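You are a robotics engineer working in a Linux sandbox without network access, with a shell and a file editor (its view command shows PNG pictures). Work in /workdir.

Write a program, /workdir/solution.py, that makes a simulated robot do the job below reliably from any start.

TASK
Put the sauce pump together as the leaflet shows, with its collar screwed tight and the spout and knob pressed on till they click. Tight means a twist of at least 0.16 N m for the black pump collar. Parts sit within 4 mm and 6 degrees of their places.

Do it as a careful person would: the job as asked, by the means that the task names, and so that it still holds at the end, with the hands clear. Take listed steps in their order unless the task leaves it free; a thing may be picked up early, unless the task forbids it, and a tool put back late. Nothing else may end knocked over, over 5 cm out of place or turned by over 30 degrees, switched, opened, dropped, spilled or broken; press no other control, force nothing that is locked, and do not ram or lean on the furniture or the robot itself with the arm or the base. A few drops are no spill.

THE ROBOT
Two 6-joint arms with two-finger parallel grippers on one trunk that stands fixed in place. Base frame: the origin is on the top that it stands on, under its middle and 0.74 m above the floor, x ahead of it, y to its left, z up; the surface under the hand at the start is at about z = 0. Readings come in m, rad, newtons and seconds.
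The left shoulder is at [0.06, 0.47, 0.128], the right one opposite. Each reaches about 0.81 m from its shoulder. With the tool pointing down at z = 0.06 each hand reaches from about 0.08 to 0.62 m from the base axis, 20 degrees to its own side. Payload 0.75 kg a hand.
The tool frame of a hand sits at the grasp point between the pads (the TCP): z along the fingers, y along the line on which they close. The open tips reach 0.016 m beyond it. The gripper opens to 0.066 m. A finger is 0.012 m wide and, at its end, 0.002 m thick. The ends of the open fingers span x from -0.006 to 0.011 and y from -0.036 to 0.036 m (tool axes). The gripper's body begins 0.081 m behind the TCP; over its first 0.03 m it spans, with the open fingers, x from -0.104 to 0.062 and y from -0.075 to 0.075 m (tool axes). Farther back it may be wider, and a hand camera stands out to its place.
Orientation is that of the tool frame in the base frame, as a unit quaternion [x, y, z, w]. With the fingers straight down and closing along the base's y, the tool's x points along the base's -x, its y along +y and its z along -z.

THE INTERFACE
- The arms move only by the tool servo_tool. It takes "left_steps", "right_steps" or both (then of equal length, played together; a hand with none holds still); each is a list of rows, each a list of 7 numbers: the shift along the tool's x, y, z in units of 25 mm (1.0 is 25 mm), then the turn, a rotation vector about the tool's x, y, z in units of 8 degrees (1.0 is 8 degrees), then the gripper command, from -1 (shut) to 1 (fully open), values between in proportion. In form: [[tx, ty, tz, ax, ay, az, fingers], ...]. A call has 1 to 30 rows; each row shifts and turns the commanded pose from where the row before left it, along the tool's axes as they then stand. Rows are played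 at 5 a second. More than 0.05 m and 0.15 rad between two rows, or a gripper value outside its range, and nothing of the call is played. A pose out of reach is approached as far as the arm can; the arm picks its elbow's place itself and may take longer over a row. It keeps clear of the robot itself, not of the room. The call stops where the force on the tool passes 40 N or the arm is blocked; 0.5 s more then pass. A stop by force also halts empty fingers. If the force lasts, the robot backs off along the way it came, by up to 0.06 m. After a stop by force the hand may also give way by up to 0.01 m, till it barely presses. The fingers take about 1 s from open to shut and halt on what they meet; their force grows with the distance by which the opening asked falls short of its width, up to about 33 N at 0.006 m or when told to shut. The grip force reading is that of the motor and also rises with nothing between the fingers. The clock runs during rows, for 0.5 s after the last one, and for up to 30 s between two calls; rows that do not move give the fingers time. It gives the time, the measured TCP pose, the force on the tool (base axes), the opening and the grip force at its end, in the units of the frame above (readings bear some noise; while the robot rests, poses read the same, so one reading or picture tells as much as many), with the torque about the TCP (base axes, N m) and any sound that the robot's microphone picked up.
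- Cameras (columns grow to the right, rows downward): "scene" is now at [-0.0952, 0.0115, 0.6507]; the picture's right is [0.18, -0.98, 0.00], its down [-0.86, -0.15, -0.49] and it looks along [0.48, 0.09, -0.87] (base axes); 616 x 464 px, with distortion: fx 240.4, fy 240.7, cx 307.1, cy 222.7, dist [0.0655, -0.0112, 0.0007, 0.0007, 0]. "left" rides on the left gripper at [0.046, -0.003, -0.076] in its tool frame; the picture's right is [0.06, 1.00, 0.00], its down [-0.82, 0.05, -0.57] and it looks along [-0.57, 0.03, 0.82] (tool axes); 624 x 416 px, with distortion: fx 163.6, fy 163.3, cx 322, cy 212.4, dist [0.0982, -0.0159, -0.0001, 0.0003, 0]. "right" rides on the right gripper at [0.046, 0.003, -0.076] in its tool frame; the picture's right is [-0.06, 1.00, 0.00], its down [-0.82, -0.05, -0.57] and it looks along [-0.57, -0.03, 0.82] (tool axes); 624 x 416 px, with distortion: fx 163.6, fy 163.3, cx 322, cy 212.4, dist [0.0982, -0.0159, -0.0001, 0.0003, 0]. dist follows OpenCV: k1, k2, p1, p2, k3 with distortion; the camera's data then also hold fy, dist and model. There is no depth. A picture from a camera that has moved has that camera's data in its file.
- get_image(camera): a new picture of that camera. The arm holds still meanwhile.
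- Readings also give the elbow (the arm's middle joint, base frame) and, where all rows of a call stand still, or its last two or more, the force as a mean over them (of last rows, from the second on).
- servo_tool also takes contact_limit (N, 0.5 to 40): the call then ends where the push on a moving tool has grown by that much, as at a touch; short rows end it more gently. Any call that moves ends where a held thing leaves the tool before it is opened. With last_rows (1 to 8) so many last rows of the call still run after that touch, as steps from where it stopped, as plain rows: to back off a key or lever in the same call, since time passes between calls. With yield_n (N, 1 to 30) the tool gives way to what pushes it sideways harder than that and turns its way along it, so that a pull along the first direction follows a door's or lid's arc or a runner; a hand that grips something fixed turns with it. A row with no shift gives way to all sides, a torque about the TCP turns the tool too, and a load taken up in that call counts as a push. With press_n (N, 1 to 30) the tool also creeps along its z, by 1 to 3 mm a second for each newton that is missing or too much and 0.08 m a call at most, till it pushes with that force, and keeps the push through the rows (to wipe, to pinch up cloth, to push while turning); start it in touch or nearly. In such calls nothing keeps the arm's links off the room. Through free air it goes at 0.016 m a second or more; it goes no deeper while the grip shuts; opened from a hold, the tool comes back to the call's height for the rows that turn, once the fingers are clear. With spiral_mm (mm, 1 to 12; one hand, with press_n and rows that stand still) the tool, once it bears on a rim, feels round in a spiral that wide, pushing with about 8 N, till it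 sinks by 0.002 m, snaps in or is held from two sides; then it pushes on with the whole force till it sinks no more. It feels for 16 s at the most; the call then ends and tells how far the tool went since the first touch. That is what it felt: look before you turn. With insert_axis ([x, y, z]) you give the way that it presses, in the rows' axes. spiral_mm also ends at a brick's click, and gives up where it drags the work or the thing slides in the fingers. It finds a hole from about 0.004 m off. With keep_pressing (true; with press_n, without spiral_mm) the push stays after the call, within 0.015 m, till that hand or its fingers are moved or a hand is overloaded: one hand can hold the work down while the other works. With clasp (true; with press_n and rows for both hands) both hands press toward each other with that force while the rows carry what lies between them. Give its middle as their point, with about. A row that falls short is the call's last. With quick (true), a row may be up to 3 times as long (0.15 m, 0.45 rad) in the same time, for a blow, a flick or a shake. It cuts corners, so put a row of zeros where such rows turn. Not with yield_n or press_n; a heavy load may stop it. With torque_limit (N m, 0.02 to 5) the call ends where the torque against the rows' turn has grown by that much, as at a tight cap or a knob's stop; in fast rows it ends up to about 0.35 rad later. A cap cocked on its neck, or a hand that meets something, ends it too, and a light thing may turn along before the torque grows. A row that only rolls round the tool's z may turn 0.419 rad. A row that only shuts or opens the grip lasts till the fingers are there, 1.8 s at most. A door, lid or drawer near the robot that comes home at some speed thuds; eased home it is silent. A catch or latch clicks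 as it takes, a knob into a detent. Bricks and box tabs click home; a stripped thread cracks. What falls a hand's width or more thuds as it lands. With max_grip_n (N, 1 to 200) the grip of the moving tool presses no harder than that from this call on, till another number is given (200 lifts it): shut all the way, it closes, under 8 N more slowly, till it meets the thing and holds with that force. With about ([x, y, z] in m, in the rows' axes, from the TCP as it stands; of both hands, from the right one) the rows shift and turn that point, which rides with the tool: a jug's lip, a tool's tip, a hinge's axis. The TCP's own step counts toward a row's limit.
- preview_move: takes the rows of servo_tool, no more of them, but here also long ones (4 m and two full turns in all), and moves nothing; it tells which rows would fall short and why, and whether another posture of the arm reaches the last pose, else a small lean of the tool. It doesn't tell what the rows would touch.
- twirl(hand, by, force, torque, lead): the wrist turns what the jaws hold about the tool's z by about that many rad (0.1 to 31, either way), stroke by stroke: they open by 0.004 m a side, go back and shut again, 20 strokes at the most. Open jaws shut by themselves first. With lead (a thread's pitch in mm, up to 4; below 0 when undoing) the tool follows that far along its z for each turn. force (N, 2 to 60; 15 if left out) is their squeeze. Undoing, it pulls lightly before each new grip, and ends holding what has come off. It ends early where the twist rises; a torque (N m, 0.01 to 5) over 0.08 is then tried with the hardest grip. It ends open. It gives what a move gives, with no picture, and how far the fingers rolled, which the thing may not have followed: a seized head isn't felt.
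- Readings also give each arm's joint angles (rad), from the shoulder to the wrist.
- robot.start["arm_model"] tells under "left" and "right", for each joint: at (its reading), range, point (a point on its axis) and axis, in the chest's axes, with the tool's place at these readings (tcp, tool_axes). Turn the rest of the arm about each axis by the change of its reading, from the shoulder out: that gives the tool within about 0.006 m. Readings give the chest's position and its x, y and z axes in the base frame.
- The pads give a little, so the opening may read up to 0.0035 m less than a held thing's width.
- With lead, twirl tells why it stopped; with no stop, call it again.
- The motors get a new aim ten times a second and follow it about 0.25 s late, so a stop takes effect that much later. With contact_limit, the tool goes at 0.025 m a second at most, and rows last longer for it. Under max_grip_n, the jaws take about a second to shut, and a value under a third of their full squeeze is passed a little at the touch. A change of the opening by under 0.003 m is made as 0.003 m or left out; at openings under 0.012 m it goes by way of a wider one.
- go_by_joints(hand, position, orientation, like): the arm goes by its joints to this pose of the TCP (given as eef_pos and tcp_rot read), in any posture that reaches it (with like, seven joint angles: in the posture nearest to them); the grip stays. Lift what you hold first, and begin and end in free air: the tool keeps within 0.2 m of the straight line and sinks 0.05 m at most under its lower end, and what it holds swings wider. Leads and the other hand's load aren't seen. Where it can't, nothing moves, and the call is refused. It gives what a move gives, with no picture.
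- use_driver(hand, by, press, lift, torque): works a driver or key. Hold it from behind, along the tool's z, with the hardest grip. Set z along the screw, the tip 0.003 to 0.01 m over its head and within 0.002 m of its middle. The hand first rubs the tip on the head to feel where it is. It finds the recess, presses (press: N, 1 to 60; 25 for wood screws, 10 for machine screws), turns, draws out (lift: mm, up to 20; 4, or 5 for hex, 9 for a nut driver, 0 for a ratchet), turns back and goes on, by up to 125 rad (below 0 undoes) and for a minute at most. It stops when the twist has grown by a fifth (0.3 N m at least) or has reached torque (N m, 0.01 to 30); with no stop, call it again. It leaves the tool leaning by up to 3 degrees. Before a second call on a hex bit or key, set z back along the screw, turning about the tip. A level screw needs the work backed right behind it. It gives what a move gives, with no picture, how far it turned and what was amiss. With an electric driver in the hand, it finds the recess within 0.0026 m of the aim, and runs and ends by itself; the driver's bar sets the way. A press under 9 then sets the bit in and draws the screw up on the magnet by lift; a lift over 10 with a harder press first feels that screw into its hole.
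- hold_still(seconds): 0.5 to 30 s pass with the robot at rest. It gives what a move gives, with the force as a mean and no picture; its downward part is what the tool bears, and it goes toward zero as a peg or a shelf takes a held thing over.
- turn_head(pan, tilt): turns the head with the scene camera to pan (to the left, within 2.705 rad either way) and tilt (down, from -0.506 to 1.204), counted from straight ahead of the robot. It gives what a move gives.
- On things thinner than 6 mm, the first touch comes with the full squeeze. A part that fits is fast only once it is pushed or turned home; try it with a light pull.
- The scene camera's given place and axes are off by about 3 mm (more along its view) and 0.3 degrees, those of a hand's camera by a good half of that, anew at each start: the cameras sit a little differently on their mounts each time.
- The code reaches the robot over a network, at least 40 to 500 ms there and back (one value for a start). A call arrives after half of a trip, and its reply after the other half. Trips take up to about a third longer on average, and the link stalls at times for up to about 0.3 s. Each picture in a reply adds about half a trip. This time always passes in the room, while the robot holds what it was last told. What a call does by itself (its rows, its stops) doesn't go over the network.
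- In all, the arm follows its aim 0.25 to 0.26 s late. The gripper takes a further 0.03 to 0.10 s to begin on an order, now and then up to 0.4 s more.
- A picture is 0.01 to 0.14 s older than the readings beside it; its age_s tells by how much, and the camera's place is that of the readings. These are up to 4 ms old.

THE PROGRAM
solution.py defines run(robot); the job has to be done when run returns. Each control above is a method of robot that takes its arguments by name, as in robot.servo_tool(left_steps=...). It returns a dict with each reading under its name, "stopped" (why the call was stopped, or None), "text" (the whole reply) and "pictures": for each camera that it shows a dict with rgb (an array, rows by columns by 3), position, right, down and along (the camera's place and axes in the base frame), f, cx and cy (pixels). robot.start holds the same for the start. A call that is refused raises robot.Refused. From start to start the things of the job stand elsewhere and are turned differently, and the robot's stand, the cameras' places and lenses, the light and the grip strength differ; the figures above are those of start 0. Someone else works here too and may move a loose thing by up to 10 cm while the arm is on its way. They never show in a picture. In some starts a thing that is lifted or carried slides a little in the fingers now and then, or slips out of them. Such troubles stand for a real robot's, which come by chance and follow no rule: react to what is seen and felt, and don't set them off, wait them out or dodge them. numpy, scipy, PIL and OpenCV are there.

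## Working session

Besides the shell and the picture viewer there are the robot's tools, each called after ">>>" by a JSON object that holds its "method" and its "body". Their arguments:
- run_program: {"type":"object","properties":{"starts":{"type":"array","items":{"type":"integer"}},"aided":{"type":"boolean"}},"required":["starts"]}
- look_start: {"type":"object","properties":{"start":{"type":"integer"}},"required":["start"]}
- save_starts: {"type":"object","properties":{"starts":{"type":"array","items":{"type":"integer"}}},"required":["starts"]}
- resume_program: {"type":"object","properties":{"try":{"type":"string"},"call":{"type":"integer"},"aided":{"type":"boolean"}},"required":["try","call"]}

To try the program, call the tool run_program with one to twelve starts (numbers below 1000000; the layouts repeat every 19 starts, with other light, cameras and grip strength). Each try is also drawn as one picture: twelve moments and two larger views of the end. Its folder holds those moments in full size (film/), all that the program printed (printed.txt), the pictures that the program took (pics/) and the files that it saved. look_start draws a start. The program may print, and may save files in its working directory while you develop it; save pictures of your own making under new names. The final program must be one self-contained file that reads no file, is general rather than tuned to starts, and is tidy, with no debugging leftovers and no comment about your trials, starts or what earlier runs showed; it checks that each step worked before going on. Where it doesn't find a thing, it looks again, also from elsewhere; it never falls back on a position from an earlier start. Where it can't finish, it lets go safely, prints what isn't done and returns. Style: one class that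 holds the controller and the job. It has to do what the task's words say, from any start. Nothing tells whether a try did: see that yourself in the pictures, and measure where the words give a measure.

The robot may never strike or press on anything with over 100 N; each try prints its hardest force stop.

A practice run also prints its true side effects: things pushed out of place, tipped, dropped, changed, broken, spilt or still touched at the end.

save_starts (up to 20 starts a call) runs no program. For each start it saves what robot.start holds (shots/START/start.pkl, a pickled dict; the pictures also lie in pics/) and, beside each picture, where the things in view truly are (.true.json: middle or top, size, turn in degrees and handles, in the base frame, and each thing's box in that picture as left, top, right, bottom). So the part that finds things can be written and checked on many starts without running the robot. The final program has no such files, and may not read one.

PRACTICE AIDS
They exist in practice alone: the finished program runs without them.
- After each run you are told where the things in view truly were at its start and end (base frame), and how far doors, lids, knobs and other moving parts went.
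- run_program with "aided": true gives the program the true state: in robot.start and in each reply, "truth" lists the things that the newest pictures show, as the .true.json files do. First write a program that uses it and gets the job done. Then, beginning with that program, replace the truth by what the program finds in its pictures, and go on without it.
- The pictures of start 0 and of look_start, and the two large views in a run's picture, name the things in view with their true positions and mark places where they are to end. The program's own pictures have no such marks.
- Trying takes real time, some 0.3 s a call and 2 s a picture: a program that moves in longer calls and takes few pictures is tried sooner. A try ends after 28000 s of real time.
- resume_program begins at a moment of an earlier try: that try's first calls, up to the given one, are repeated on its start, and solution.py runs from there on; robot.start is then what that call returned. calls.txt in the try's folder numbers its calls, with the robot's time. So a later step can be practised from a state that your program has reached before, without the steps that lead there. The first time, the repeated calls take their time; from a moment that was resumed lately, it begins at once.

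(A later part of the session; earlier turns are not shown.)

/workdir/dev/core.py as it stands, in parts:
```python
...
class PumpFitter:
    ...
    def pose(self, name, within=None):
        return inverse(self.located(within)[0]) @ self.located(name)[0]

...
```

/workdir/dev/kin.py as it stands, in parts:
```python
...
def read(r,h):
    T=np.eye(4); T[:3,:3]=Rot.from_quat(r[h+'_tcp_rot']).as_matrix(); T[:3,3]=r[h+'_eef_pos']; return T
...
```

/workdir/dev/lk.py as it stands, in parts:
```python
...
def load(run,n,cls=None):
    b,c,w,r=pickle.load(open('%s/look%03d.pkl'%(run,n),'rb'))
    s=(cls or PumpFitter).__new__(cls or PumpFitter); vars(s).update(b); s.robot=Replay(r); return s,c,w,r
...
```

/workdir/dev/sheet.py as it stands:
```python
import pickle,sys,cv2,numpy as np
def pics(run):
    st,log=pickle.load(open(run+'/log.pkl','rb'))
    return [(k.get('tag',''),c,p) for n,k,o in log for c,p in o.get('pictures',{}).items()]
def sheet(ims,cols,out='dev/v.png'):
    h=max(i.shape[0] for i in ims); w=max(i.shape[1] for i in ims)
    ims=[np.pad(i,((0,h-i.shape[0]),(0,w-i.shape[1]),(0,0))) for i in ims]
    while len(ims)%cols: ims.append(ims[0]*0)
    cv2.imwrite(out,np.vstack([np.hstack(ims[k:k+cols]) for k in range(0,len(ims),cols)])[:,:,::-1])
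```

```bash
cd /workdir && cat src/h_steps.py dev/tools.py dev/dbg.py dev/x2.py dev/build.sh dev/sum.sh
```

```text
    # ---------------------------------------------------------------------------------- seeking

    def missing(self):
        return [name for name in SOUGHT if self.merits[name] < CERTAIN and self.parents.get(name) not in SIDE]

    def seek(self, view, everywhere=False):
        """Seeks in a picture what is missing: round its last place, if it had one."""
        for name in self.missing():
            self.find(view, name, WORKTOP if everywhere or name not in self.traces else (*self.traces[name][:2], 0.14))

    def survey(self):
        """Finds everything, and lets both hands look round so that their errors become known."""
        for hand in SIDE:
            self.park(hand)
        for pan, tilt in GAZES:
            if self.missing():
                self.note(self.robot.turn_head(pan=pan, tilt=tilt))
                self.seek(self.look("scene"), True)
        self.note(self.robot.turn_head(pan=GAZES[0][0], tilt=GAZES[0][1]))
        for hand, side in SIDE.items():
            for x, y, z, heading, tilt in LOOKOUTS:
                self.travel(hand, frame((x, side * y, z), pointing(side * heading * DEG, tilt * DEG)))
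                self.seek(self.look(hand), True)
            self.park(hand)
        return True

    def muster(self, *needed):
        """Makes sure that the places of these things are known."""
        self.review(self.look("scene"))
        for camera in (*SIDE, "scene"):
            if set(needed) - set(self.known()):
                self.seek(self.look(camera))
        if set(needed) - set(self.known()):
            self.survey()
        for name in set(needed) - set(self.known()):
            raise Trouble(f"the {name} was not found")

    def review(self, view, but=()):
        """Follows the things on the table that a picture shows to have been moved."""
        for name in self.known():
            if self.parents[name] is None and name not in but and self.support(view, name) < AMISS:
                self.doubt(name)
                self.find(view, name, (*self.traces[name][:2], 0.14))

    def sight(self, hand, *names):
        """Looks at these things and at what carries them. The head checks what the hand's camera cannot confirm."""
        watched = list(dict.fromkeys(thing for name in names for thing in (self.root(name), name)))
        view = self.look(hand, *watched)
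        supports = np.array([self.support(view, name) for name in watched])
        self.review(view, watched)
        if np.isnan(supports[0]) or np.any(supports < AMISS):
            view = self.look("scene", *watched)
            supports = np.fmax(supports, [self.support(view, name) - 0.1 for name in watched])
        for name, support in zip(watched, supports):
            if support < AMISS and (self.parents[name] is None or self.family(name) == [name]):
                if self.parents[name] in SIDE:
                    self.cov = self.loosened(name)
                else:
                    self.lose(name)
                raise Trouble(f"the {name} is not where it was expected")

    # ------------------------------------------------------------------------------------ steps

    def approach(self, hand, name, grasp):
        """Brings the open fingers round a part, looking on the way."""
        self.grips[hand] = PARTS[name].opening

        def tool(back):
            return self.pose(name) @ grasp @ frame(-back * UP)

        self.park(OTHER[hand])
        self.travel(hand, tool(STANDOFF))
        self.sight(hand, name)
        self.slide(hand, tool(0.028))
        self.sight(hand, name)
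        self.slide(hand, tool(0.006))
        for _ in range(3):
            self.slide(hand, tool(0))
            self.sight(hand, name)
            if np.linalg.norm((tool(0) - self.pose(hand))[:3, 3]) < 0.002:
                break

    def close_on(self, hand, name):
        if not -0.006 < self.squeeze(hand, 0) - PARTS[name].width < 0.003:
            raise Trouble(f"the fingers missed the {name}")

    def let_go(self, hand):
        self.bear(hand, 0)
        self.squeeze(hand, min(self.readings[hand + "_gripper_width"] + FINGER_ROOM, FULL_OPENING))
        self.slide(hand, self.pose(hand) @ frame(-STANDOFF * UP), start=self.pose(hand))

    def raise_hand(self, hand, by):
        """Lifts the tool straight up, as far as the arm can."""
        start = self.pose(hand)
        for share in (1, 0.75, 0.5, 0.25):
            path = self.straight(hand, start, shifted(start, share * by * UP))
            if path:
                self.glide(hand, path, 0.04, False)
                break

    def pick(self, name, way):
        self.approach(way.hand, name, way.grasp)
        self.close_on(way.hand, name)
        self.attach(name, way.hand)
        self.cov = self.loosened(name, spread((1, 2, 0.7), (1.5, 1.5, 2)))
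        if name not in self.clicked:
            self.raise_hand(way.hand, way.lift)
        self.look(way.hand, name)

    def seat_of(self, name, goal, level=0.0):
        """The pose of a part at this height over its goal. The lid's lip has to meet the well, however the body stands."""
        lip = name == "lid" and goal.base and level < 0.013
        base = self.pose("well") @ self.anchors["body"] if lip else self.pose(goal.base)
        return shifted(base @ goal.anchor, level * UP)

    def sits(self, name, goal, leeway=0.003):
        """Whether a part is in its place, as far as is known."""
        off, model = inverse(self.seat_of(name, goal)) @ self.pose(name), SHAPES[name]
        misses = [abs(yaw_of(off)) * model.radius * bool(model.period) / 1.5]
        if name not in self.clicked:
            misses += [np.linalg.norm(off[:2, 3]) / 2, off[2, 3], lean_of(off) * model.radius]
        return max(misses) < leeway

    def home(self, name):
        return (self.parents[name] == PARTS[name].base and (name in self.clicked or name not in SNAPPING)
                and any(self.sits(name, seat, 0.004) for seat in self.seats(name)))

    def lower(self, name, goal):
        """Carries a held part over its place and lowers it till it is in, with a look before each gate.
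        Where it catches, it is stirred, or lifted and aimed anew."""
        hand, gates, planned = goal.hand, list(goal.gates), self.pose(name, goal.hand)

        def check():
            self.sight(hand, goal.base or name, name)
            if np.linalg.norm(untwist(inverse(planned) @ self.pose(name, hand)) / spread(8, 8)) > 1:
                raise Trouble(f"the {name} has slid in the fingers")

        def tool(level):
            return self.seat_of(name, goal, level) @ self.pose(hand, name)

        def height():
            return (self.pose(name) - self.seat_of(name, goal))[2, 3]

        level, catches = gates[0] + 0.014, 0
        self.park(OTHER[hand])
        self.travel(hand, tool(gates[0] + HOVER))
        check()
        self.slide(hand, tool(level))
        aim = tool(level)
        while name not in self.clicked:
            if gates and level < gates[0] + 0.007:
                del gates[0]
                check()
            before, level = height(), level - 0.004
            self.trace(hand, [aim, aim := tool(level)], 0.02)
            sunk = before - height()
            self.steer(hand, tool(level if sunk > 0.003 else height()))
            # The arm itself may stick for a step, so a stall counts only after two, except at the seat.
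            if height() > -0.006 and height() - level < (0.011 if sunk > 0.0015 else 0.007 if height() > 0.003 else 0.003):
                continue
            self.look(hand, name)
            if height() > -0.006 and self.sits(name, goal):
                break
            catches += 1
            if catches > 6 or height() < -0.006:
                raise Trouble(f"the {name} does not go into its place")
            stirred = catches % 2 and height() > 0.002
            level = height() + (-0.003 if stirred else 0.01)
            self.trace(hand, [aim, aim := tool(level)], 0.02)
            if stirred:
                self.stir(hand, aim, self.pose(name), 0.002 + 0.0005 * catches, 1.5 * DEG * bool(SHAPES[name].period))
            else:
                gates.insert(0, level - 0.01)
            self.jostle()

    def jostle(self):
        """Allows for the little that work on the pump moves the well, and the body in it."""
        for name, play in PLAY.items():
            if name in self.family("well"):
                self.cov = self.loosened(name, play)

    def press(self, hand, name):
        """Presses a held part down, harder and harder, till it clicks."""
        start = tool = self.pose(hand)
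        for force in range(10, 55, 4):
            if name in self.clicked or self.readings[hand + "_contact_force"][2] > 31:
                break
            self.bear(hand, force, tool)
            tool = shifted(tool, (start - self.pose(hand))[:3, 3] * [0.7, 0.7, 0])
        self.bear(hand, 0)
        if name not in self.clicked:
            raise Trouble(f"the {name} does not click")

    def deliver(self, name, goals):
        """Takes a held part to the best of the goals, and lets go of it there."""
        goal = self.chosen(name, goals)
        hand, top = goal.hand, self.seat_of(name, goal, goal.gates[0] + HOVER)[2, 3]
        try:
            if name in self.clicked:
                # It is on already, and is only turned.
                true = self.pose(name) @ frame(axes=turn(2, -yaw_of(self.pose(name, goal.base))))
                self.slide(hand, true @ self.pose(hand, name), 0.02, self.pose(hand))
            else:
                self.lower(name, goal)
            if goal.base and name in SNAPPING:
                self.press(hand, name)
        except Trouble:
            if self.held(hand) and name not in self.clicked:
                self.raise_hand(hand, max(0, top - self.pose(name)[2, 3]))
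            raise
        self.put(name, goal.base, goal.anchor, spread(0.7, (0.7, 0.7, 1.5)) if goal.base else NUDGE / 4)
        self.jostle()
        self.let_go(hand)
        self.sight(hand, name)

    def empty_hands(self, but=None):
        for name in filter(None, map(self.held, SIDE)):
            if name != but:
                self.deliver(name, self.seats(name) if name in self.clicked else self.stopovers(name))

    def fit(self, name):
        """Takes a part to its seat, or to a stopover on the way, and tells whether it is home."""
        self.empty_hands(name)
        self.muster("well", name)
        if not self.home(name):
            goals = self.seats(name) if name in self.clicked else self.goals(name)
            if self.parents[name] not in SIDE:
                self.pick(name, self.chosen(name, goals))
            self.deliver(name, goals)
        return self.home(name)

    def screw(self):
        """Turns the collar down its thread, stroke by stroke, and tells whether it is tight and home."""
        self.muster("well")
        hand, grasps = self.stroke()
        self.approach(hand, "collar", grasps[0])
        turned, bottom = 0.0, PARTS["collar"].seat[2, 3] - THREAD_LENGTH
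        while turned < 1.5 * THREAD_LENGTH / THREAD_LEAD:
            self.close_on(hand, "collar")
            tools = [shifted(self.pose("collar") @ grasp, -THREAD_LEAD * STROKE_STEP * count * UP)
                     for count, grasp in enumerate(grasps)]
            count, tight = 0, False
            while count < len(tools) - 1 and not tight:
                # The steps are short once the twist begins to rise.
                steps = 1 if self.twist_on(hand) > 0.17 else 5
                self.trace(hand, tools[count:count + steps + 1], 0.1)
                count, tight = min(count + steps, len(tools) - 1), self.twist_on(hand) > TIGHT
            turned += count * STROKE_STEP
            sunk = min(THREAD_LEAD * count * STROKE_STEP, self.anchors["collar"][2, 3] - bottom)
            self.anchors["collar"] = shifted(self.anchors["collar"], -sunk * UP)
            self.cov = self.loosened("collar", spread((0.1, 0.1, 0.5), 0.1))
            self.jostle()
            if tight:
                break
            self.squeeze(hand, PARTS["collar"].opening)
            self.trace(hand, [self.pose("collar") @ grasp for grasp in grasps[::-1]], 0.2, True)
            self.sight(hand, "collar")
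            self.slide(hand, self.pose("collar") @ grasps[0])
        self.let_go(hand)
        self.sight(hand, "collar")
        return tight and self.pose("collar", "body")[2, 3] < bottom + 0.0035

    def back_off(self):
        """After a setback, empty hands open and rise out of the work."""
        for hand in SIDE:
            if not self.held(hand):
                if not self.grips[hand]:
                    self.let_go(hand)
                if self.pose(hand)[2, 3] < 0.22:
                    self.raise_hand(hand, 0.06)

    def attempt(self, step, *arguments):
        """Runs a step; after a setback the hands back off."""
        try:
            return step(*arguments)
        except (Trouble, self.robot.Refused) as trouble:
            print("Setback:", trouble)
            if step != self.back_off:
                self.attempt(self.back_off)
            return False

    def assemble(self):
        attempts = dict.fromkeys(STEPS, 0)
        while (left := [step for step in STEPS if step not in self.done]) and attempts[left[0]] < ATTEMPTS:
            step = left[0]
            attempts[step] += 1
            if self.attempt(self.fit, step) if step in PARTS else self.attempt(self.survey if step == "survey" else self.screw):
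                self.done.add(step)
        self.attempt(self.empty_hands)
        for hand in SIDE:
            self.attempt(self.park, hand)
        print("Not done: " + ", ".join(left) if left else "The pump is assembled.")


def run(robot):
    PumpFitter(robot).assemble()
# ---- practice only
import pickle, time, json
np.set_printoptions(precision=4, suppress=True, linewidth=200)
NAMES={'steel sauce well':'well','pump body':'body','pump lid':'lid','pump plunger':'plunger','black pump collar':'collar','pump spout':'spout','red pump knob':'knob','pump parts holder':'holder','leaflet':'leaflet'}
CENTRE={'well':(0,0,.0475),'body':(0,0,.057),'lid':(0,0,.012),'plunger':(0,0,.072),'collar':(0,0,.01),'spout':(.0375,0,.015),'knob':(0,0,.014),'holder':(0,0,.026),'leaflet':(0,0,.1325)}
def truth_error(s,things,names=None):
    out={}
    for t in things:
        n=NAMES.get(t['name'])
        if n in s.known() and (names is None or n in names):
            T=s.pose(n); p=SHAPES[n].period
            dy=(yaw_of(T)-t['yaw']*DEG+p/2)%p-p/2 if p else 0
            out[n]=np.r_[(mapped(T,np.array(CENTRE[n]))-t['centre'])/MM,dy/DEG,lean_of(T)/DEG-t['tilt']]
    return out
def show(e): return ' '.join('%s(%s)'%(n,' '.join('%.1f'%a for a in v)) for n,v in e.items())
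def overlay(s,view,k=2,names=None):
    im=cv2.resize(view.rgb.astype(np.uint8),None,fx=k,fy=k,interpolation=cv2.INTER_CUBIC)
    names=names or s.known()
    if not names: return im
    m=s.marks(view,names,s.state)
    if len(m.points):
        p=s.projected(view,m,s.state); v=getattr(view,'verdicts',{})
        for u,o in zip(p.places,m.owners):
            q=v.get(names[o]); col=(0,255,255) if q is None else (0,255,0) if q>SURE else (255,0,255)
            cv2.circle(im,tuple(int(a) for a in np.round(((u+.5)*k-.5)*8)),8,col,-1,cv2.LINE_AA,3)
    return im

import functools, traceback
class Tap:
    """passes calls on to the robot and logs them"""
    def __init__(s,robot): s.r=robot; s.start=robot.start; s.Refused=robot.Refused; s.n=0; s.f=open('log.txt','w'); s.truth={}; s.depth=0; s.t=0
    def say(s,*a): print('%3d %5.0f %s'%(s.n,s.t,' '*s.depth),*a,file=s.f,flush=True)
    def __getattr__(s,k):
        def call(**kw):
            o=getattr(s.r,k)(**kw); s.n+=1; s.t=o.get('time_s',s.t); s.last=o
            extra=[l for l in o.get('text','').split('\n') if l.strip() and not l.startswith(('left_','right_','time_s','chest','head pan')) and 'joints allow' not in l]
            if k!='get_image' and (o.get('stopped') or extra): s.say('>>',k,o.get('stopped'),' / '.join(extra)[:500])
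            return o
        return call
def brief(a):
    if isinstance(a,(str,int)): return str(a)
    if isinstance(a,float): return '%.4g'%a
    if isinstance(a,np.ndarray) and a.shape==(4,4): return '[%s y%.0f l%.1f]'%(' '.join('%.1f'%v for v in a[:3,3]/MM),yaw_of(a)/DEG,lean_of(a)/DEG)
    if isinstance(a,Bag): return '{'+' '.join('%s=%s'%(k,brief(v/DEG if k in('tilt','heading') else v)) for k,v in vars(a).items() if k in('cost','hand','tilt','heading'))+'}'
    if a is None or isinstance(a,(bool,np.bool_)): return str(a)
    return '.'
QUIET=set('judged refitted attempt empty_hands home support seat_of jostle chosen review snapshot restore placing steer read_pose note follow held load known family true_tool joints_for located pose put attach loosened shoot balls in_sight marks projected guesses refined fitted accept hue verdicts sightings gap play aim_for lose_aim straight room grasp reach_cost crowding_cost seats look glide trace bear slide sight seek squeeze root missing twist_on muster close_on'.split())
class Dbg(PumpFitter):
    def __init__(s,robot):
        super().__init__(Tap(robot)); s.say=s.robot.say
    def look(s,camera,*watched):
        before=s.dump(); v=super().look(camera,*watched); n=s.robot.n; tr=s.robot.last.get('truth',[])
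        pickle.dump((before,camera,watched,s.robot.last),open('look%03d.pkl'%n,'wb'))
        cv2.imwrite('o%03d.jpg'%n,overlay(s,v)[:,:,::-1],[1,88])
        e=truth_error(s,tr); ref=e.get('well',np.zeros(5))*[1,1,0,0,0]
        s.say('look',camera,' '.join('%s:%.2f'%kv for kv in v.verdicts.items()),'| err',show({k:a-ref for k,a in e.items() if k in watched and k!='well'}))
        for k in watched:
            p=s.parents.get(k)
            if p in SIDE: s.say('   in hand',k,'grip pt',np.round(mapped(s.pose(k,p),PARTS[k].grip)/MM,1),'axis',np.round(s.pose(k,p)[:3,2],3),'world',brief(s.pose(k)))
            elif p: s.say('   on',p,k,brief(s.pose(k,p)))
        return v
    def dump(s):
        import copy
        return copy.deepcopy({k:({a:b for a,b in v.items() if a not in('pictures','truth')} if k=='readings' else v) for k,v in vars(s).items() if k not in('robot','say')})
    def glide(s,hand,path,speed,free=True):
        r=super().glide(hand,path,speed,free); a=chain(hand,path[-1])[0]; b=s.read_pose(hand)
        s.say('glide' if free else 'push ',hand,'z %.1f'%(s.pose(hand)[2,3]/MM),'err',np.round((b[:3,3]-a[:3,3])/MM,1),'%.1f'%(np.linalg.norm(untwist(inverse(a)@b)[3:])/DEG),'F',np.array(r[hand+'_contact_force']),'w %.1f'%(r[hand+'_gripper_width']/MM),'T %.2f'%s.twist_on(hand)); return r
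    def bear(s,hand,force,tool=None):
        r=super().bear(hand,force,tool); s.say('bear',force,brief(s.pose(hand)),'F',np.array(r[hand+'_contact_force']),'T',np.array(r[hand+'_torque']),'w %.1f'%(r[hand+'_gripper_width']/MM),[(NAMES[t['name']],t['centre'],t['tilt']) for t in r.get('truth',[]) if NAMES[t['name']] in ('plunger',s.held(hand))]); return r
    def play(s,hand,aims):
        r=super().play(hand,aims); pickle.dump((s.robot.n,hand,s.aims[hand],s.joints[hand],r[hand+'_contact_force'],r[hand+'_torque'],s.load(hand),hand in s.astray,s.ways[hand].copy(),s.trims[hand].copy(),s.grips[hand]),open('motor.pkl','ab')); return r
    def squeeze(s,hand,*a,**k):
        w=super().squeeze(hand,*a,**k); s.say('squeeze',hand,*map(brief,a),'-> %.1f'%(w/MM),s.readings[hand+'_gripper_force']); return w
def wrap(name):
    f=getattr(PumpFitter,name)
    def g(s,*a,**k):
        s.say(name,*map(brief,a)); s.robot.depth+=1; t=time.process_time()
        if s.robot.depth<=4 and name not in('plan','sits','later_cost','stopovers','find'): pickle.dump(s.dump(),open('state%03d.pkl'%s.robot.n,'wb'))
        try: r=f(s,*a,**k)
        except Exception as e: s.robot.depth-=1; s.say('!!',name,repr(e)); raise
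        s.robot.depth-=1
        if r is not None: s.say('=',name,brief(r),'%.1fs'%(time.process_time()-t))
        return r
    setattr(Dbg,name,g)
for _n,_f in list(vars(PumpFitter).items()):
    if callable(_f) and not isinstance(_f,staticmethod) and not _n.startswith('_') and _n not in QUIET: wrap(_n)
def resumed(robot,path):
    s=Dbg.__new__(Dbg); d=pickle.load(open(path,'rb')); vars(s).update(d[0] if isinstance(d,tuple) else d); s.robot=Tap(robot); s.say=s.robot.say; s.robot.n=int(path[-7:-4]); return s

def run(robot):
    s=Dbg(robot)
    try: s.assemble()
    except Exception as e: s.say(traceback.format_exc()); print('CRASH',repr(e))
    s.say('END',[(NAMES[t['name']],t['centre'],t['yaw'],t['tilt']) for t in s.robot.last.get('truth',[])])
#!/bin/bash
# build.sh [extra files]: concatenates src (+ extras) into solution.py; dev/core.py is always the plain build
cd /workdir
cat src/*.py > dev/core.py
cat src/*.py "$@" > solution.py
python3 -c "import ast;ast.parse(open('/workdir/solution.py').read())"
#!/bin/bash
for d in "$@"; do echo "== $d"; grep '>>\|!!\|= find False\|pick \|END\|stir\|= sits False' $d/log.txt | grep -v '!! fit\|!! assemble\|!! approach\|!! pick\|!! deliver' | sed 's/  */ /g; s/\[[-0-9. yl]*\] \[[-0-9. yl]*\]//; s/servo_tool None //' | cut -c1-${W:-150}; done
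```

```bash
cd /workdir && ls runs/019_start47 | head -100 | tr '\n' ' '; grep -v "glide\|push \|in hand" runs/019_start47/log.txt | cut -c1-220 | head -150
```

```text
calls.txt film film.png log.txt look006.pkl look008.pkl look010.pkl look012.pkl look014.pkl look016.pkl look019.pkl look021.pkl look023.pkl look026.pkl look028.pkl look030.pkl look032.pkl look035.pkl look037.pkl look040.pkl look043.pkl look045.pkl look049.pkl look067.pkl look075.pkl look079.pkl look080.pkl look082.pkl look083.pkl look084.pkl look085.pkl look086.pkl look087.pkl motor.pkl o006.jpg o008.jpg o010.jpg o012.jpg o014.jpg o016.jpg o019.jpg o021.jpg o023.jpg o026.jpg o028.jpg o030.jpg o032.jpg o035.jpg o037.jpg o040.jpg o043.jpg o045.jpg o049.jpg o067.jpg o075.jpg o079.jpg o080.jpg o082.jpg o083.jpg o084.jpg o085.jpg o086.jpg o087.jpg pics printed.txt solution.py state000.pkl state002.pkl state008.pkl state010.pkl state012.pkl state014.pkl state016.pkl state017.pkl state019.pkl state021.pkl state023.pkl state024.pkl state026.pkl state028.pkl state030.pkl state031.pkl state032.pkl state041.pkl state043.pkl state075.pkl state079.pkl state080.pkl state081.pkl state082.pkl state083.pkl state084.pkl state085.pkl state086.pkl state087.pkl   0     0  assemble
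  0     0   survey
  0     0    park left
  0     0     travel left [260.0 500.0 330.0 y0 l180.0]
  0     0      regain_aim left
  2     3    park right
  2     3     travel right [260.0 -500.0 330.0 y0 l180.0]
  2     3      regain_aim right
  6     8    look scene  | err 
  6     8    find {} well .
  6     8    = find True 1.6s
  6     8    find {} holder .
  6     8    = find True 4.0s
  6     8    find {} knob .
  6     8    = find True 0.3s
  6     8    find {} collar .
  6     8    = find True 0.4s
  6     8    find {} lid .
  6     8    = find True 2.7s
  6     8    find {} body .
  6     8    = find True 2.1s
  6     8    find {} leaflet .
  6     8    = find False 0.7s
  8    22    look scene well:0.88 holder:0.91 lid:0.78 plunger:0.89 collar:0.91 spout:0.88 knob:0.91 | err 
  8    22    find {} leaflet .
  8    22    = find False 0.6s
 10    24    look scene holder:0.91 lid:0.84 plunger:0.89 collar:0.92 spout:0.88 knob:0.91 | err 
 10    24    find {} leaflet .
 10    24    = find False 0.6s
 12    28    look scene well:0.91 holder:0.89 body:0.91 lid:0.80 plunger:0.82 knob:0.90 | err 
 12    28    find {} leaflet .
 12    28    = find False 0.6s
 14    33    look scene collar:0.90 | err 
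 14    33    find {} leaflet .
 14    33    = find False 0.5s
 16    39    look scene well:0.90 body:0.90 | err 
 16    39    find {} leaflet .
 16    39    = find False 0.5s
 17    42    travel left [200.0 250.0 300.0 y0 l180.0]
 19    46    look left well:0.90 holder:0.86 plunger:0.89 collar:0.83 spout:0.83 knob:0.89 | err 
 19    46    find {} leaflet .
 19    46    = find False 0.7s
 19    46    travel left [280.0 160.0 290.0 y-100 l165.0]
 21    52    look left well:0.90 holder:0.88 body:0.77 lid:0.85 plunger:0.88 collar:0.90 spout:0.85 knob:0.90 | err 
 21    52    find {} leaflet .
 21    52    = find False 0.8s
 21    52    travel left [300.0 100.0 280.0 y-50 l175.0]
 23    57    look left well:0.85 holder:0.89 body:0.85 lid:0.86 knob:0.90 | err 
 23    57    find {} leaflet .
 23    57    = find False 0.7s
 23    57    park left
 23    57     travel left [260.0 500.0 330.0 y0 l180.0]
 24    62    travel right [200.0 -250.0 300.0 y0 l180.0]
 26    65    look right well:0.90 holder:0.89 lid:0.87 plunger:0.89 collar:0.90 spout:0.87 knob:0.91 | err 
 26    65    find {} leaflet .
 26    65    = find False 0.7s
 26    65    travel right [280.0 -160.0 290.0 y100 l165.0]
 28    71    look right well:0.84 holder:0.88 body:0.87 lid:0.88 plunger:0.89 collar:0.85 spout:0.88 knob:0.90 | err 
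 28    71    find {} leaflet .
 28    71    = find False 0.9s
 28    71    travel right [300.0 -100.0 280.0 y50 l175.0]
 30    76    look right holder:0.86 lid:0.71 plunger:0.73 collar:0.90 knob:0.90 | err 
 30    76    find {} leaflet .
 30    76    = find True 0.7s
 30    76    park right
 30    76     travel right [260.0 -500.0 330.0 y0 l180.0]
 31    82   = survey True 23.1s
 31    82   fit body
 32    82    look scene well:0.92 holder:0.91 leaflet:0.48 body:0.90 lid:0.85 plunger:0.89 collar:0.91 spout:0.88 knob:0.92 | err 
 32    82    goals body
 32    82     later_cost [0.0 0.0 12.0 y0 l0.0]
 32    82      plan lid .
 32    82      = plan {cost=inf} 1.5s
 32    82      plan plunger .
 32    82      = plan {cost=0.1504 hand=right tilt=30 heading=15} 0.2s
 32    82      plan collar .
 32    82      = plan {cost=1.392 hand=right tilt=22.5 heading=60} 0.4s
 32    82      plan spout .
 32    82      = plan {cost=2.491 hand=right tilt=45 heading=0} 0.2s
 32    82      plan knob .
 32    82      = plan {cost=0.009594 hand=right tilt=22.5 heading=75} 0.2s
 32    82     = later_cost 5.552 2.4s
 32    82     later_cost [0.0 0.0 12.0 y180 l0.0]
 32    82      plan lid .
 32    82      = plan {cost=inf} 1.7s
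 32    82      plan plunger .
 32    82      = plan {cost=0.1445 hand=right tilt=30 heading=15} 0.2s
 32    82      plan collar .
 32    82      = plan {cost=1.39 hand=right tilt=22.5 heading=60} 0.4s
 32    82      plan spout .
 32    82      = plan {cost=1.468 hand=right tilt=45 heading=0} 0.2s
 32    82      plan knob .
 32    82      = plan {cost=0.007632 hand=right tilt=22.5 heading=75} 0.2s
 32    82     = later_cost 5.01 2.6s
 32    82     plan body .
 32    82     = plan {cost=0.08614 hand=right tilt=7.5 heading=270} 0.2s
 32    82    = goals . 5.2s
 32    82    plan body .
 32    82    = plan {cost=0.08614 hand=right tilt=7.5 heading=270} 0.2s
 32    82    pick body {cost=0.08614 hand=right tilt=7.5 heading=270}
 32    82     approach right body [-31.0 -0.7 105.2 y-90 l172.5]
 32    82      park left
 32    82      travel right [-39.5 -194.1 159.7 y172 l172.5]
 35    98      look right well:0.87 body:0.87 | err body(0.3 -0.4 0.0 -0.4 0.0)
 37   100      look right well:0.89 body:0.86 | err body(0.2 -0.4 0.0 -0.4 0.0)
 40   104      look right well:0.83 body:0.85 | err body(0.2 -0.4 0.0 -0.4 0.0)
 41   107     squeeze right 0 -> 29.6 32.9
 41   107     raise_hand right 0.03
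 43   109     look right well:0.86 body:0.84 | err body(0.7 -0.1 0.1 -0.4 -0.5)
 43   109    deliver body .
 43   109     plan body .
 43   109     = plan {cost=0.001335 hand=right} 0.0s
 43   109     lower body {cost=0.001335 hand=right}
 43   109      park left
 43   109      travel right [99.4 -277.7 222.6 y92 l172.7]
 45   115      look right well:0.90 holder:0.88 body:0.85 lid:0.90 plunger:0.87 collar:0.90 spout:0.89 knob:0.70 | err body(-0.1 0.5 -0.2 -0.4 0.2)
 49   121      look right well:0.89 holder:0.89 body:0.85 lid:0.85 plunger:0.85 collar:0.91 spout:0.86 knob:0.75 | err body(0.4 1.0 0.1 -0.3 -0.8)
 67   147      look right well:0.84 holder:0.88 body:0.85 plunger:0.89 collar:0.90 spout:0.87 knob:0.80 | err body(-0.3 -0.9 0.3 -0.2 -0.9)
 75   158      look right well:0.80 holder:0.86 body:0.84 plunger:0.88 collar:0.85 spout:0.87 knob:0.74 | err body(-0.3 -0.2 -1.1 0.0 -0.3)
 75   158      sits body {cost=0.001335 hand=right}
 75   158      = sits True 0.0s
 75   158     let_go right
 76   161      bear 0 [98.4 -274.1 118.0 y91 l171.7] F [-3.8 -3.4  4.6] T [ 0.18 -0.19 -0.02] w 29.6 [('plunger', [0.127, 0.171, 0.078], 0)]
 77   164      squeeze right 0.0506 -> 50.7 0.0
 79   167     look right well:0.89 holder:0.87 body:0.89 plunger:0.87 collar:0.91 spout:0.87 knob:0.89 | err body(-0.1 -0.2 0.3 -0.2 0.2)
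 79   167        on well body [-0.3 -0.3 12.3 y-180 l0.2]
 79   167    sits body {cost=0} 0.004
 79   167    = sits False 0.0s
 79   167    sits body {cost=0} 0.004
 79   167    = sits True 0.0s
 79   167   = fit True 13.6s
 79   167   fit lid
 80   167    look scene well:0.92 holder:0.91 leaflet:0.48 body:0.90 lid:0.84 plunger:0.89 collar:0.91 spout:0.88 knob:0.92 | err 
 80   167    goals lid
 80   167     plan lid .
 80   167     = plan {cost=inf} 1.8s
 80   167     stopovers lid
 80   167     = stopovers . 0.4s
 80   167     plan lid . [320.0 180.0 0.0 y0 l0.0]
 80   167     = plan {cost=3.759 hand=right tilt=37.5 heading=45} 0.3s
 80   167     plan lid . [320.0 180.0 0.0 y0 l0.0]
 80   167     = plan {cost=3.759 hand=right tilt=37.5 heading=45} 0.3s
 80   167     plan lid . [320.0 220.0 0.0 y45 l0.0]
 80   167     = plan {cost=inf} 0.3s
 80   167     plan lid . [320.0 220.0 0.0 y45 l0.0]
 80   167     = plan {cost=inf} 0.2s
 80   167     plan lid . [320.0 200.0 0.0 y90 l0.0]
 80   167     = plan {cost=4.453 hand=left tilt=60 heading=105} 0.3s
 80   167     plan lid . [300.0 200.0 0.0 y90 l0.0]
 80   167     = plan {cost=3.413 hand=right tilt=45 heading=300} 0.4s
```

```bash
cd /workdir && cat dev/lk.py dev/t7.py dev/sl.py dev/smoke.py dev/ol.py dev/tr.py
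```

```text
import sys,glob,pickle,importlib
sys.path.insert(0,'/workdir/dev')
exec(open('/workdir/dev/core.py').read()); exec(open('/workdir/dev/tools.py').read())
from sheet import sheet as tile
class Replay:
    def __init__(s,r): s.r=r
    def get_image(s,camera): return s.r
def load(run,n,cls=None):
    b,c,w,r=pickle.load(open('%s/look%03d.pkl'%(run,n),'rb'))
    s=(cls or PumpFitter).__new__(cls or PumpFitter); vars(s).update(b); s.robot=Replay(r); return s,c,w,r
def looks(run): return sorted(int(f.split('look')[-1][:-4]) for f in glob.glob(run+'/look*.pkl'))
def crop(s,v,name,k=5,size=500,marks=True):
    P=mapped(inverse(s.pose(v.eye))@s.pose(name),SHAPES[name].skin); u=pixels(v,P); c=(u.min(0)+u.max(0))/2; k=min(k*2,size*0.85/max(np.ptp(u,axis=0)))
    M=np.array([[k,0,size/2-k*c[0]],[0,k,size/2-k*c[1]]]); im=cv2.warpAffine(v.rgb.astype(np.uint8),M,(size,size),flags=cv2.INTER_CUBIC)
    if marks:
        m=s.marks(v,[name],s.state)
        if len(m.points):
            for p in s.projected(v,m,s.state).places: cv2.circle(im,tuple(int(a) for a in np.round((M@[*p,1])*8)),10,(0,255,0),-1,cv2.LINE_AA,3)
    return im
"""offline planning on the surveyed layouts"""
exec(open('/workdir/dev/t4.py').read().split('def one')[0])
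def one(L):
    s=PumpFitter.__new__(PumpFitter); vars(s).update(pickle.load(open('dev/f%d.pkl'%L,'rb'))); out=[]; t=time.time()
    for n in PARTS:
        if n not in s.parents: out.append(n+' ?'); continue
        for k in range(3):
            G=s.goals(n); w=s.plan(n,G)
            if w.cost==np.inf: out.append(n+' NONE'); s.put(n,PARTS[n].base,G[0].anchor,spread(1,1)); break
            g=s.placing(n,w.hand,w.grasp,G)
            out.append('%s %s t%.0f h%.0f c%.1f%s'%(n,w.hand[0],w.tilt/DEG,w.heading/DEG,w.cost,'' if g.base else ' ->TABLE'))
            s.put(n,g.base,g.anchor,spread(1,1))
            if g.base: break
    return '%d '%L+' | '.join(out)+' %.0fs'%(time.time()-t)
if __name__=='__main__':
    from multiprocessing import Pool
    with Pool(2) as p:
        for o in p.imap(one,[int(a) for a in sys.argv[1:]] or range(19)): print(o,flush=True)
"""slide test: perturb the held part's estimate, see whether look recovers it. usage: sl.py N seed"""
exec(open('/workdir/dev/lk.py').read())
import os
os.chdir('/workdir')
def cases():
    out=[]
    for run in sorted(glob.glob('runs/01[4-9]_*')+glob.glob('runs/02*')):
        log=open(run+'/log.txt').read().split('\n') if os.path.exists(run+'/log.txt') else []
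        seen={}
        for l in log:
            if ' in hand ' in l:
                n=int(l.split()[0]); name=l.split('in hand ')[1].split()[0]
                if os.path.exists('%s/look%03d.pkl'%(run,n)): seen.setdefault(name,[]).append(n)
        for name,ns in seen.items(): out+=[(run,n,name) for n in ns[:4]]
    return out
def fix(s):
    for k,v in dict(merits=dict.fromkeys(SOUGHT,.8),done=set(),clicked=set(),traces={}).items(): vars(s).setdefault(k,v)
    return s
def one(a):
    (run,n,name),seed=a; rng=np.random.default_rng(seed)
    try: s,c,w,r=load(run,n)
    except Exception as e: return None
    fix(s)
    if c=='scene' or s.parents[name]!=c: return None
    v=s.look(c); ref=s.pose(name,c); v0=v.verdicts.get(name,0); e=truth_error(s,r.get('truth',[]))
    if name in e and np.abs(e[name][:3]).max()>5: return None
    s,c,w,r=load(run,n); fix(s); big=rng.random()<.4
    k=2 if big else 1
    d=twist(np.r_[rng.uniform(-1,1,3)*[4,0,6]*k*MM,rng.uniform(-1,1,3)*[2,(10,40)[big],5*k]*DEG])
    s.anchors[name]=frame(PAD)@d@frame(-PAD)@s.anchors[name]
    t=time.process_time(); v=s.look(c,name); P=s.pose(name,c); sk=SHAPES[name].skin
    def miss(P):
        if SHAPES[name].period: return np.linalg.norm(mapped(P,sk)-mapped(ref,sk),axis=1).max()
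        ax=np.array([[0,0,0],[0,0,sk[:,2].max()]]); return np.linalg.norm(mapped(P,ax)-mapped(ref,ax),axis=1).max()
    return run,n,name,big,np.round(untwist(d)/spread(1,1)),'miss %.1f'%(miss(P)/MM),'v0 %.2f v %.2f'%(v0,v.verdicts.get(name,0)),'%.0fs'%(time.process_time()-t),miss(P)/MM,v0,v.verdicts.get(name,0)
if __name__=='__main__':
    from multiprocessing import Pool
    C=cases(); rng=np.random.default_rng(int(sys.argv[2])); jobs=[(C[i],i) for i in rng.permutation(len(C))[:int(sys.argv[1])]]
    with Pool(2) as p: R=[r for r in p.imap(one,jobs) if r]
    for name in PARTS:
        X=[r for r in R if r[2]==name]
        print(name,len(X),'small ok %d/%d'%(sum(r[8]<2.5 for r in X if not r[3]),sum(not r[3] for r in X)),'big ok %d/%d'%(sum(r[8]<2.5 for r in X if r[3]),sum(r[3] for r in X)),'v0',np.round(np.percentile([r[9] for r in X],[0,25,50]),2) if X else '')
        for r in X:
            if r[8]>=2.5: print('   ',*r[:8])
"""offline control-flow test: perfect arms, no vision. usage: smoke.py LAYOUT.."""
exec(open('/workdir/dev/t4.py').read().split('def one')[0])
exec(open('/workdir/dev/dbg.py').read())
class Sim:
    class Refused(Exception): pass
    def __init__(r): r.start=None; r.turned=0; r.calls=0; r.pics=0; r.q={}; r.rng=np.random.default_rng(); r.k=r.rng.uniform([[.85],[.7]],[[1.15],[1.3]],(2,6)); r.aim={}; r.lat=[]; r.maxF=0
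    def reply(r,**k): r.calls+=1; return {**r.s.readings,'stopped':None,'text':'','heard':None,'time_s':0,**k}
    def step(r,hand,aim,first):
        s=r.s; a=solve(hand,shifted(aim,r.noise),0.5)
        if a is None: return 0
        q0=r.q.get(hand,s.joints[hand]); n=s.held(hand)
        def rest(F):
            lo,hi=(a-r.k[0]*servo_offset(hand,q0,s.load(hand)-F/9.81,0)-r.k[1]*(servo_offset(hand,q0,s.load(hand),w)-servo_offset(hand,q0,s.load(hand),0)) for w in (1,-1))
            return np.clip(q0,lo,hi)
        F=0; q=rest(0)
        if n:
            inhand=s.pose(n,hand); seat=s.pose(PARTS[n].base)@PARTS[n].seat
            P=s.true_tool(hand,q)[0]@inhand; floor=seat[2,3] if np.hypot(*(P-seat)[:2,3])<.01 else 0
            if floor and first:
                h=P[2,3]-floor
                if h<PARTS[n].gates[0]+.004: r.lat.append(np.hypot(*(P-seat)[:2,3]))
            while (s.true_tool(hand,q)[0]@inhand)[2,3]<floor and F<60: F+=1; q=rest(F)
            if F>20 and floor>0 and n in SNAPPING: r.out['heard']='snap'
        r.q[hand]=q; r.maxF=max(r.maxF,F); return F
    def to(r,hand,aims,grip=None):
        s=r.s; out=r.out={}; r.noise=r.rng.normal(0,.0005,3); n=s.held(hand)
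        for k,aim in enumerate(aims): F=r.step(hand,aim,k==len(aims)-1)
        q=r.q[hand]
        w=s.readings[hand+'_gripper_width']; T=np.zeros(3)
        if grip is not None:
            w=(grip+1)/2*FULL_OPENING
            if w==0 and n: w=PARTS[n].width
            elif w==0:
                pad=mapped(s.true_tool(hand,q)[0],PAD)
                near=[m for m in PARTS if m in s.known() and np.linalg.norm(mapped(s.pose(m),PARTS[m].grip)-pad)<.012]
                w=PARTS[near[0]].width if near else 0
                if near==['collar'] and not n:
                    r.turned+=abs(wrapped(yaw_of(chain(hand,q)[0]@np.diag([1,-1,-1,1]))-yaw_of(s.read_pose(hand)@np.diag([1,-1,-1,1])))); T[2]=.5*(r.turned>20)
        P=chain(hand,q)[0]
        return {**out,hand+'_eef_pos':P[:3,3],hand+'_tcp_rot':Rotation.from_matrix(P[:3,:3]).as_quat(),hand+'_joint angles':np.insert(q,2,0),hand+'_contact_force':[0,0,F],hand+'_torque':T,hand+'_gripper_width':w}
    def servo_tool(r,**k):
        (key,rows),=k.items(); hand=key[:-6]
        assert np.linalg.norm(np.array(rows)[:,:3],axis=1).max()<2 and np.linalg.norm(np.array(rows)[:,3:6],axis=1).max()<1.07 and abs(rows[0][6])<=1,rows
        aims=[]
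        for row in rows: r.aim[hand]=r.aim[hand]@twist(np.array(row[:6])*spread(25,8)); aims.append(r.aim[hand])
        return r.reply(**r.to(hand,aims,rows[-1][6]))
    def go_by_joints(r,hand,**k): r.aim[hand]=r.s.aims[hand]; return r.reply(**r.to(hand,[r.aim[hand]]))
    def turn_head(r,**k): return r.reply()
class Smoke(Dbg):
    def look(s,camera,*w):
        s.robot.r.pics+=1; return Bag(verdicts=dict.fromkeys(s.known(),.8),shares=dict.fromkeys(s.known(),10))
    def seek(s,*a): pass
    def dump(s): return 0
def one(L):
    d='/tmp/smoke%d'%L; os.makedirs(d,exist_ok=True); os.chdir(d); t=time.time()
    s=Smoke.__new__(Smoke); vars(s).update(pickle.load(open('/workdir/dev/f%d.pkl'%L,'rb'))); r=Sim(); r.s=s; s.robot=Tap(r); s.say=s.robot.say
    for k,v in vars(PumpFitter(Fake(pickle.load(open('/workdir/'+RUNS[L]+'/survey.pkl','rb'))[0]))).items(): vars(s).setdefault(k,v)
    s.astray=set(SIDE); s.assemble(); return L,r.calls,r.pics,'%.0fs'%(time.time()-t),'lat',np.round(np.percentile(r.lat,[50,90,100])*1e3,1),'F',r.maxF,'stirs',open('log.txt').read().count('stir ')
if __name__=='__main__':
    from multiprocessing import Pool
    with Pool(2) as p:
        for o in p.imap(one,[int(a) for a in sys.argv[1:]] or range(19)): print(o,flush=True)
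import sys,cv2,numpy as np
sys.path.insert(0,'/workdir/dev')
from sheet import sheet as tile
run=sys.argv[1]; ims=[]
for n in sys.argv[2:]:
    im=cv2.imread('%s/o%03d.jpg'%(run,int(n)))[:,:,::-1].copy(); im=im[40:680,224:1024].copy() if im.shape[0]==832 else cv2.resize(im,(800,640)); cv2.putText(im,n,(10,30),0,1,(255,255,0),2); ims.append(im)
tile(ims,2,'/workdir/dev/v.png')
import sys,glob,pickle
sys.path.insert(0,'/workdir/dev')
import core,types
sys.modules['<run_path>']=core
import __main__
run=sys.argv[1]; keys=sys.argv[2].split(','); lo=int(sys.argv[3]) if len(sys.argv)>3 else 0; hi=int(sys.argv[4]) if len(sys.argv)>4 else 9999
for f in sorted(glob.glob(run+'/look*.pkl')):
    n=int(f[-7:-4])
    if lo<=n<=hi:
        b,c,w,r=pickle.load(open(f,'rb'))
        print(n,' | '.join('%s %s y%s t%s'%(k,t['centre'],t['yaw'],t['tilt']) for k in keys for t in r.get('truth',[]) if t['name'].endswith(k)))
```

```bash
cd /workdir && python3 - <<'E'
exec(open('dev/lk.py').read())
ims=[cv2.imread('runs/019_start47/o%03d.jpg'%n)[:,:,::-1] for n in (6,12,14,16,30,32)]
tile([cv2.resize(i,(820,600)) for i in ims],2,'dev/v.png')
s,c,w,r=load('runs/019_start47',32)
print(s.pose('leaflet'),s.merits)
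for n in (6,8,10,12,14,16):
    s,c,w,r=load('runs/019_start47',n); print(n,[(t['centre'],t['yaw']) for t in r['truth'] if t['name']=='leaflet'])
E
cat dev/t4.py
```

```text
[[-0.0025 -1.      0.      0.3998]
 [ 1.     -0.0025  0.     -0.1369]
 [ 0.      0.      1.      0.    ]
 [ 0.      0.      0.      1.    ]] {'well': np.float64(0.9116679348211738), 'holder': np.float64(0.9090681603660168), 'knob': np.float64(0.9100437160925108), 'collar': np.float64(0.9158809038749071), 'lid': np.float64(0.878081385432559), 'body': np.float64(0.9073967100094156), 'leaflet': np.float64(0.7128957369553868), 'plunger': 1.0, 'spout': 1.0}
6 []
8 []
10 []
12 []
14 []
16 []
"""offline: detection + survey looks on the recorded surveys"""
import os; os.environ['OMP_NUM_THREADS']=os.environ['OPENBLAS_NUM_THREADS']='1'
import sys,glob; sys.path.insert(0,'/workdir/dev')
exec(open('/workdir/dev/core.py').read()); exec(open('/workdir/dev/tools.py').read())
from sheet import sheet as tile
cv2.setNumThreads(1)
class Fake:
    def __init__(s,st): s.start=st; s.next=st
    def get_image(s,camera): return s.next
RUNS={int(r.split('start')[1])%19:r for r in glob.glob('runs/00[789]_start*')}
def one(L,verbose=False):
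    st,log=pickle.load(open(RUNS[L]+'/survey.pkl','rb')); f=Fake(st); s=PumpFitter(f); out=[]; ims=[]
    tr=list({t['name']:t for o in [st]+[o for c,r,o in log] for t in o['truth']}.values())
    txt=[]; t=time.time(); low=[]
    for c,r,o in log:
        s.note(r); f.next=o; v=s.look(c)
        low+=['%s%d:%s %.2f'%(c[0],len(ims),n,q) for n,q in v.verdicts.items() if q<.5]
        for n in s.missing():
            if s.find(v,n,WORKTOP):
                e=truth_error(s,tr,[n]).get(n)
                txt.append('%s@%d %.2f %s'%(n,len(ims),s.merits[n],'-' if e is None else '%.0f/%.0f%s'%(np.hypot(*e[:2]),e[3],' BAD' if np.hypot(*e[:2])>15 or abs(e[3])>12 else '')))
        ims.append(overlay(s,v,1))
    out.append('%d '%L+' | '.join(txt)+' %.1fs MISSING %s low %s'%(time.time()-t,s.missing(),low))
    tile(ims,3,'dev/s%d.png'%L); pickle.dump({k:v for k,v in s.__dict__.items() if k!='robot'},open('dev/f%d.pkl'%L,'wb'))
    return '\n'.join(out)
if __name__=='__main__':
    from multiprocessing import Pool
    with Pool(2) as p:
        for o in p.imap(one,[int(a) for a in sys.argv[1:]] or range(19)): print(o,flush=True)
```

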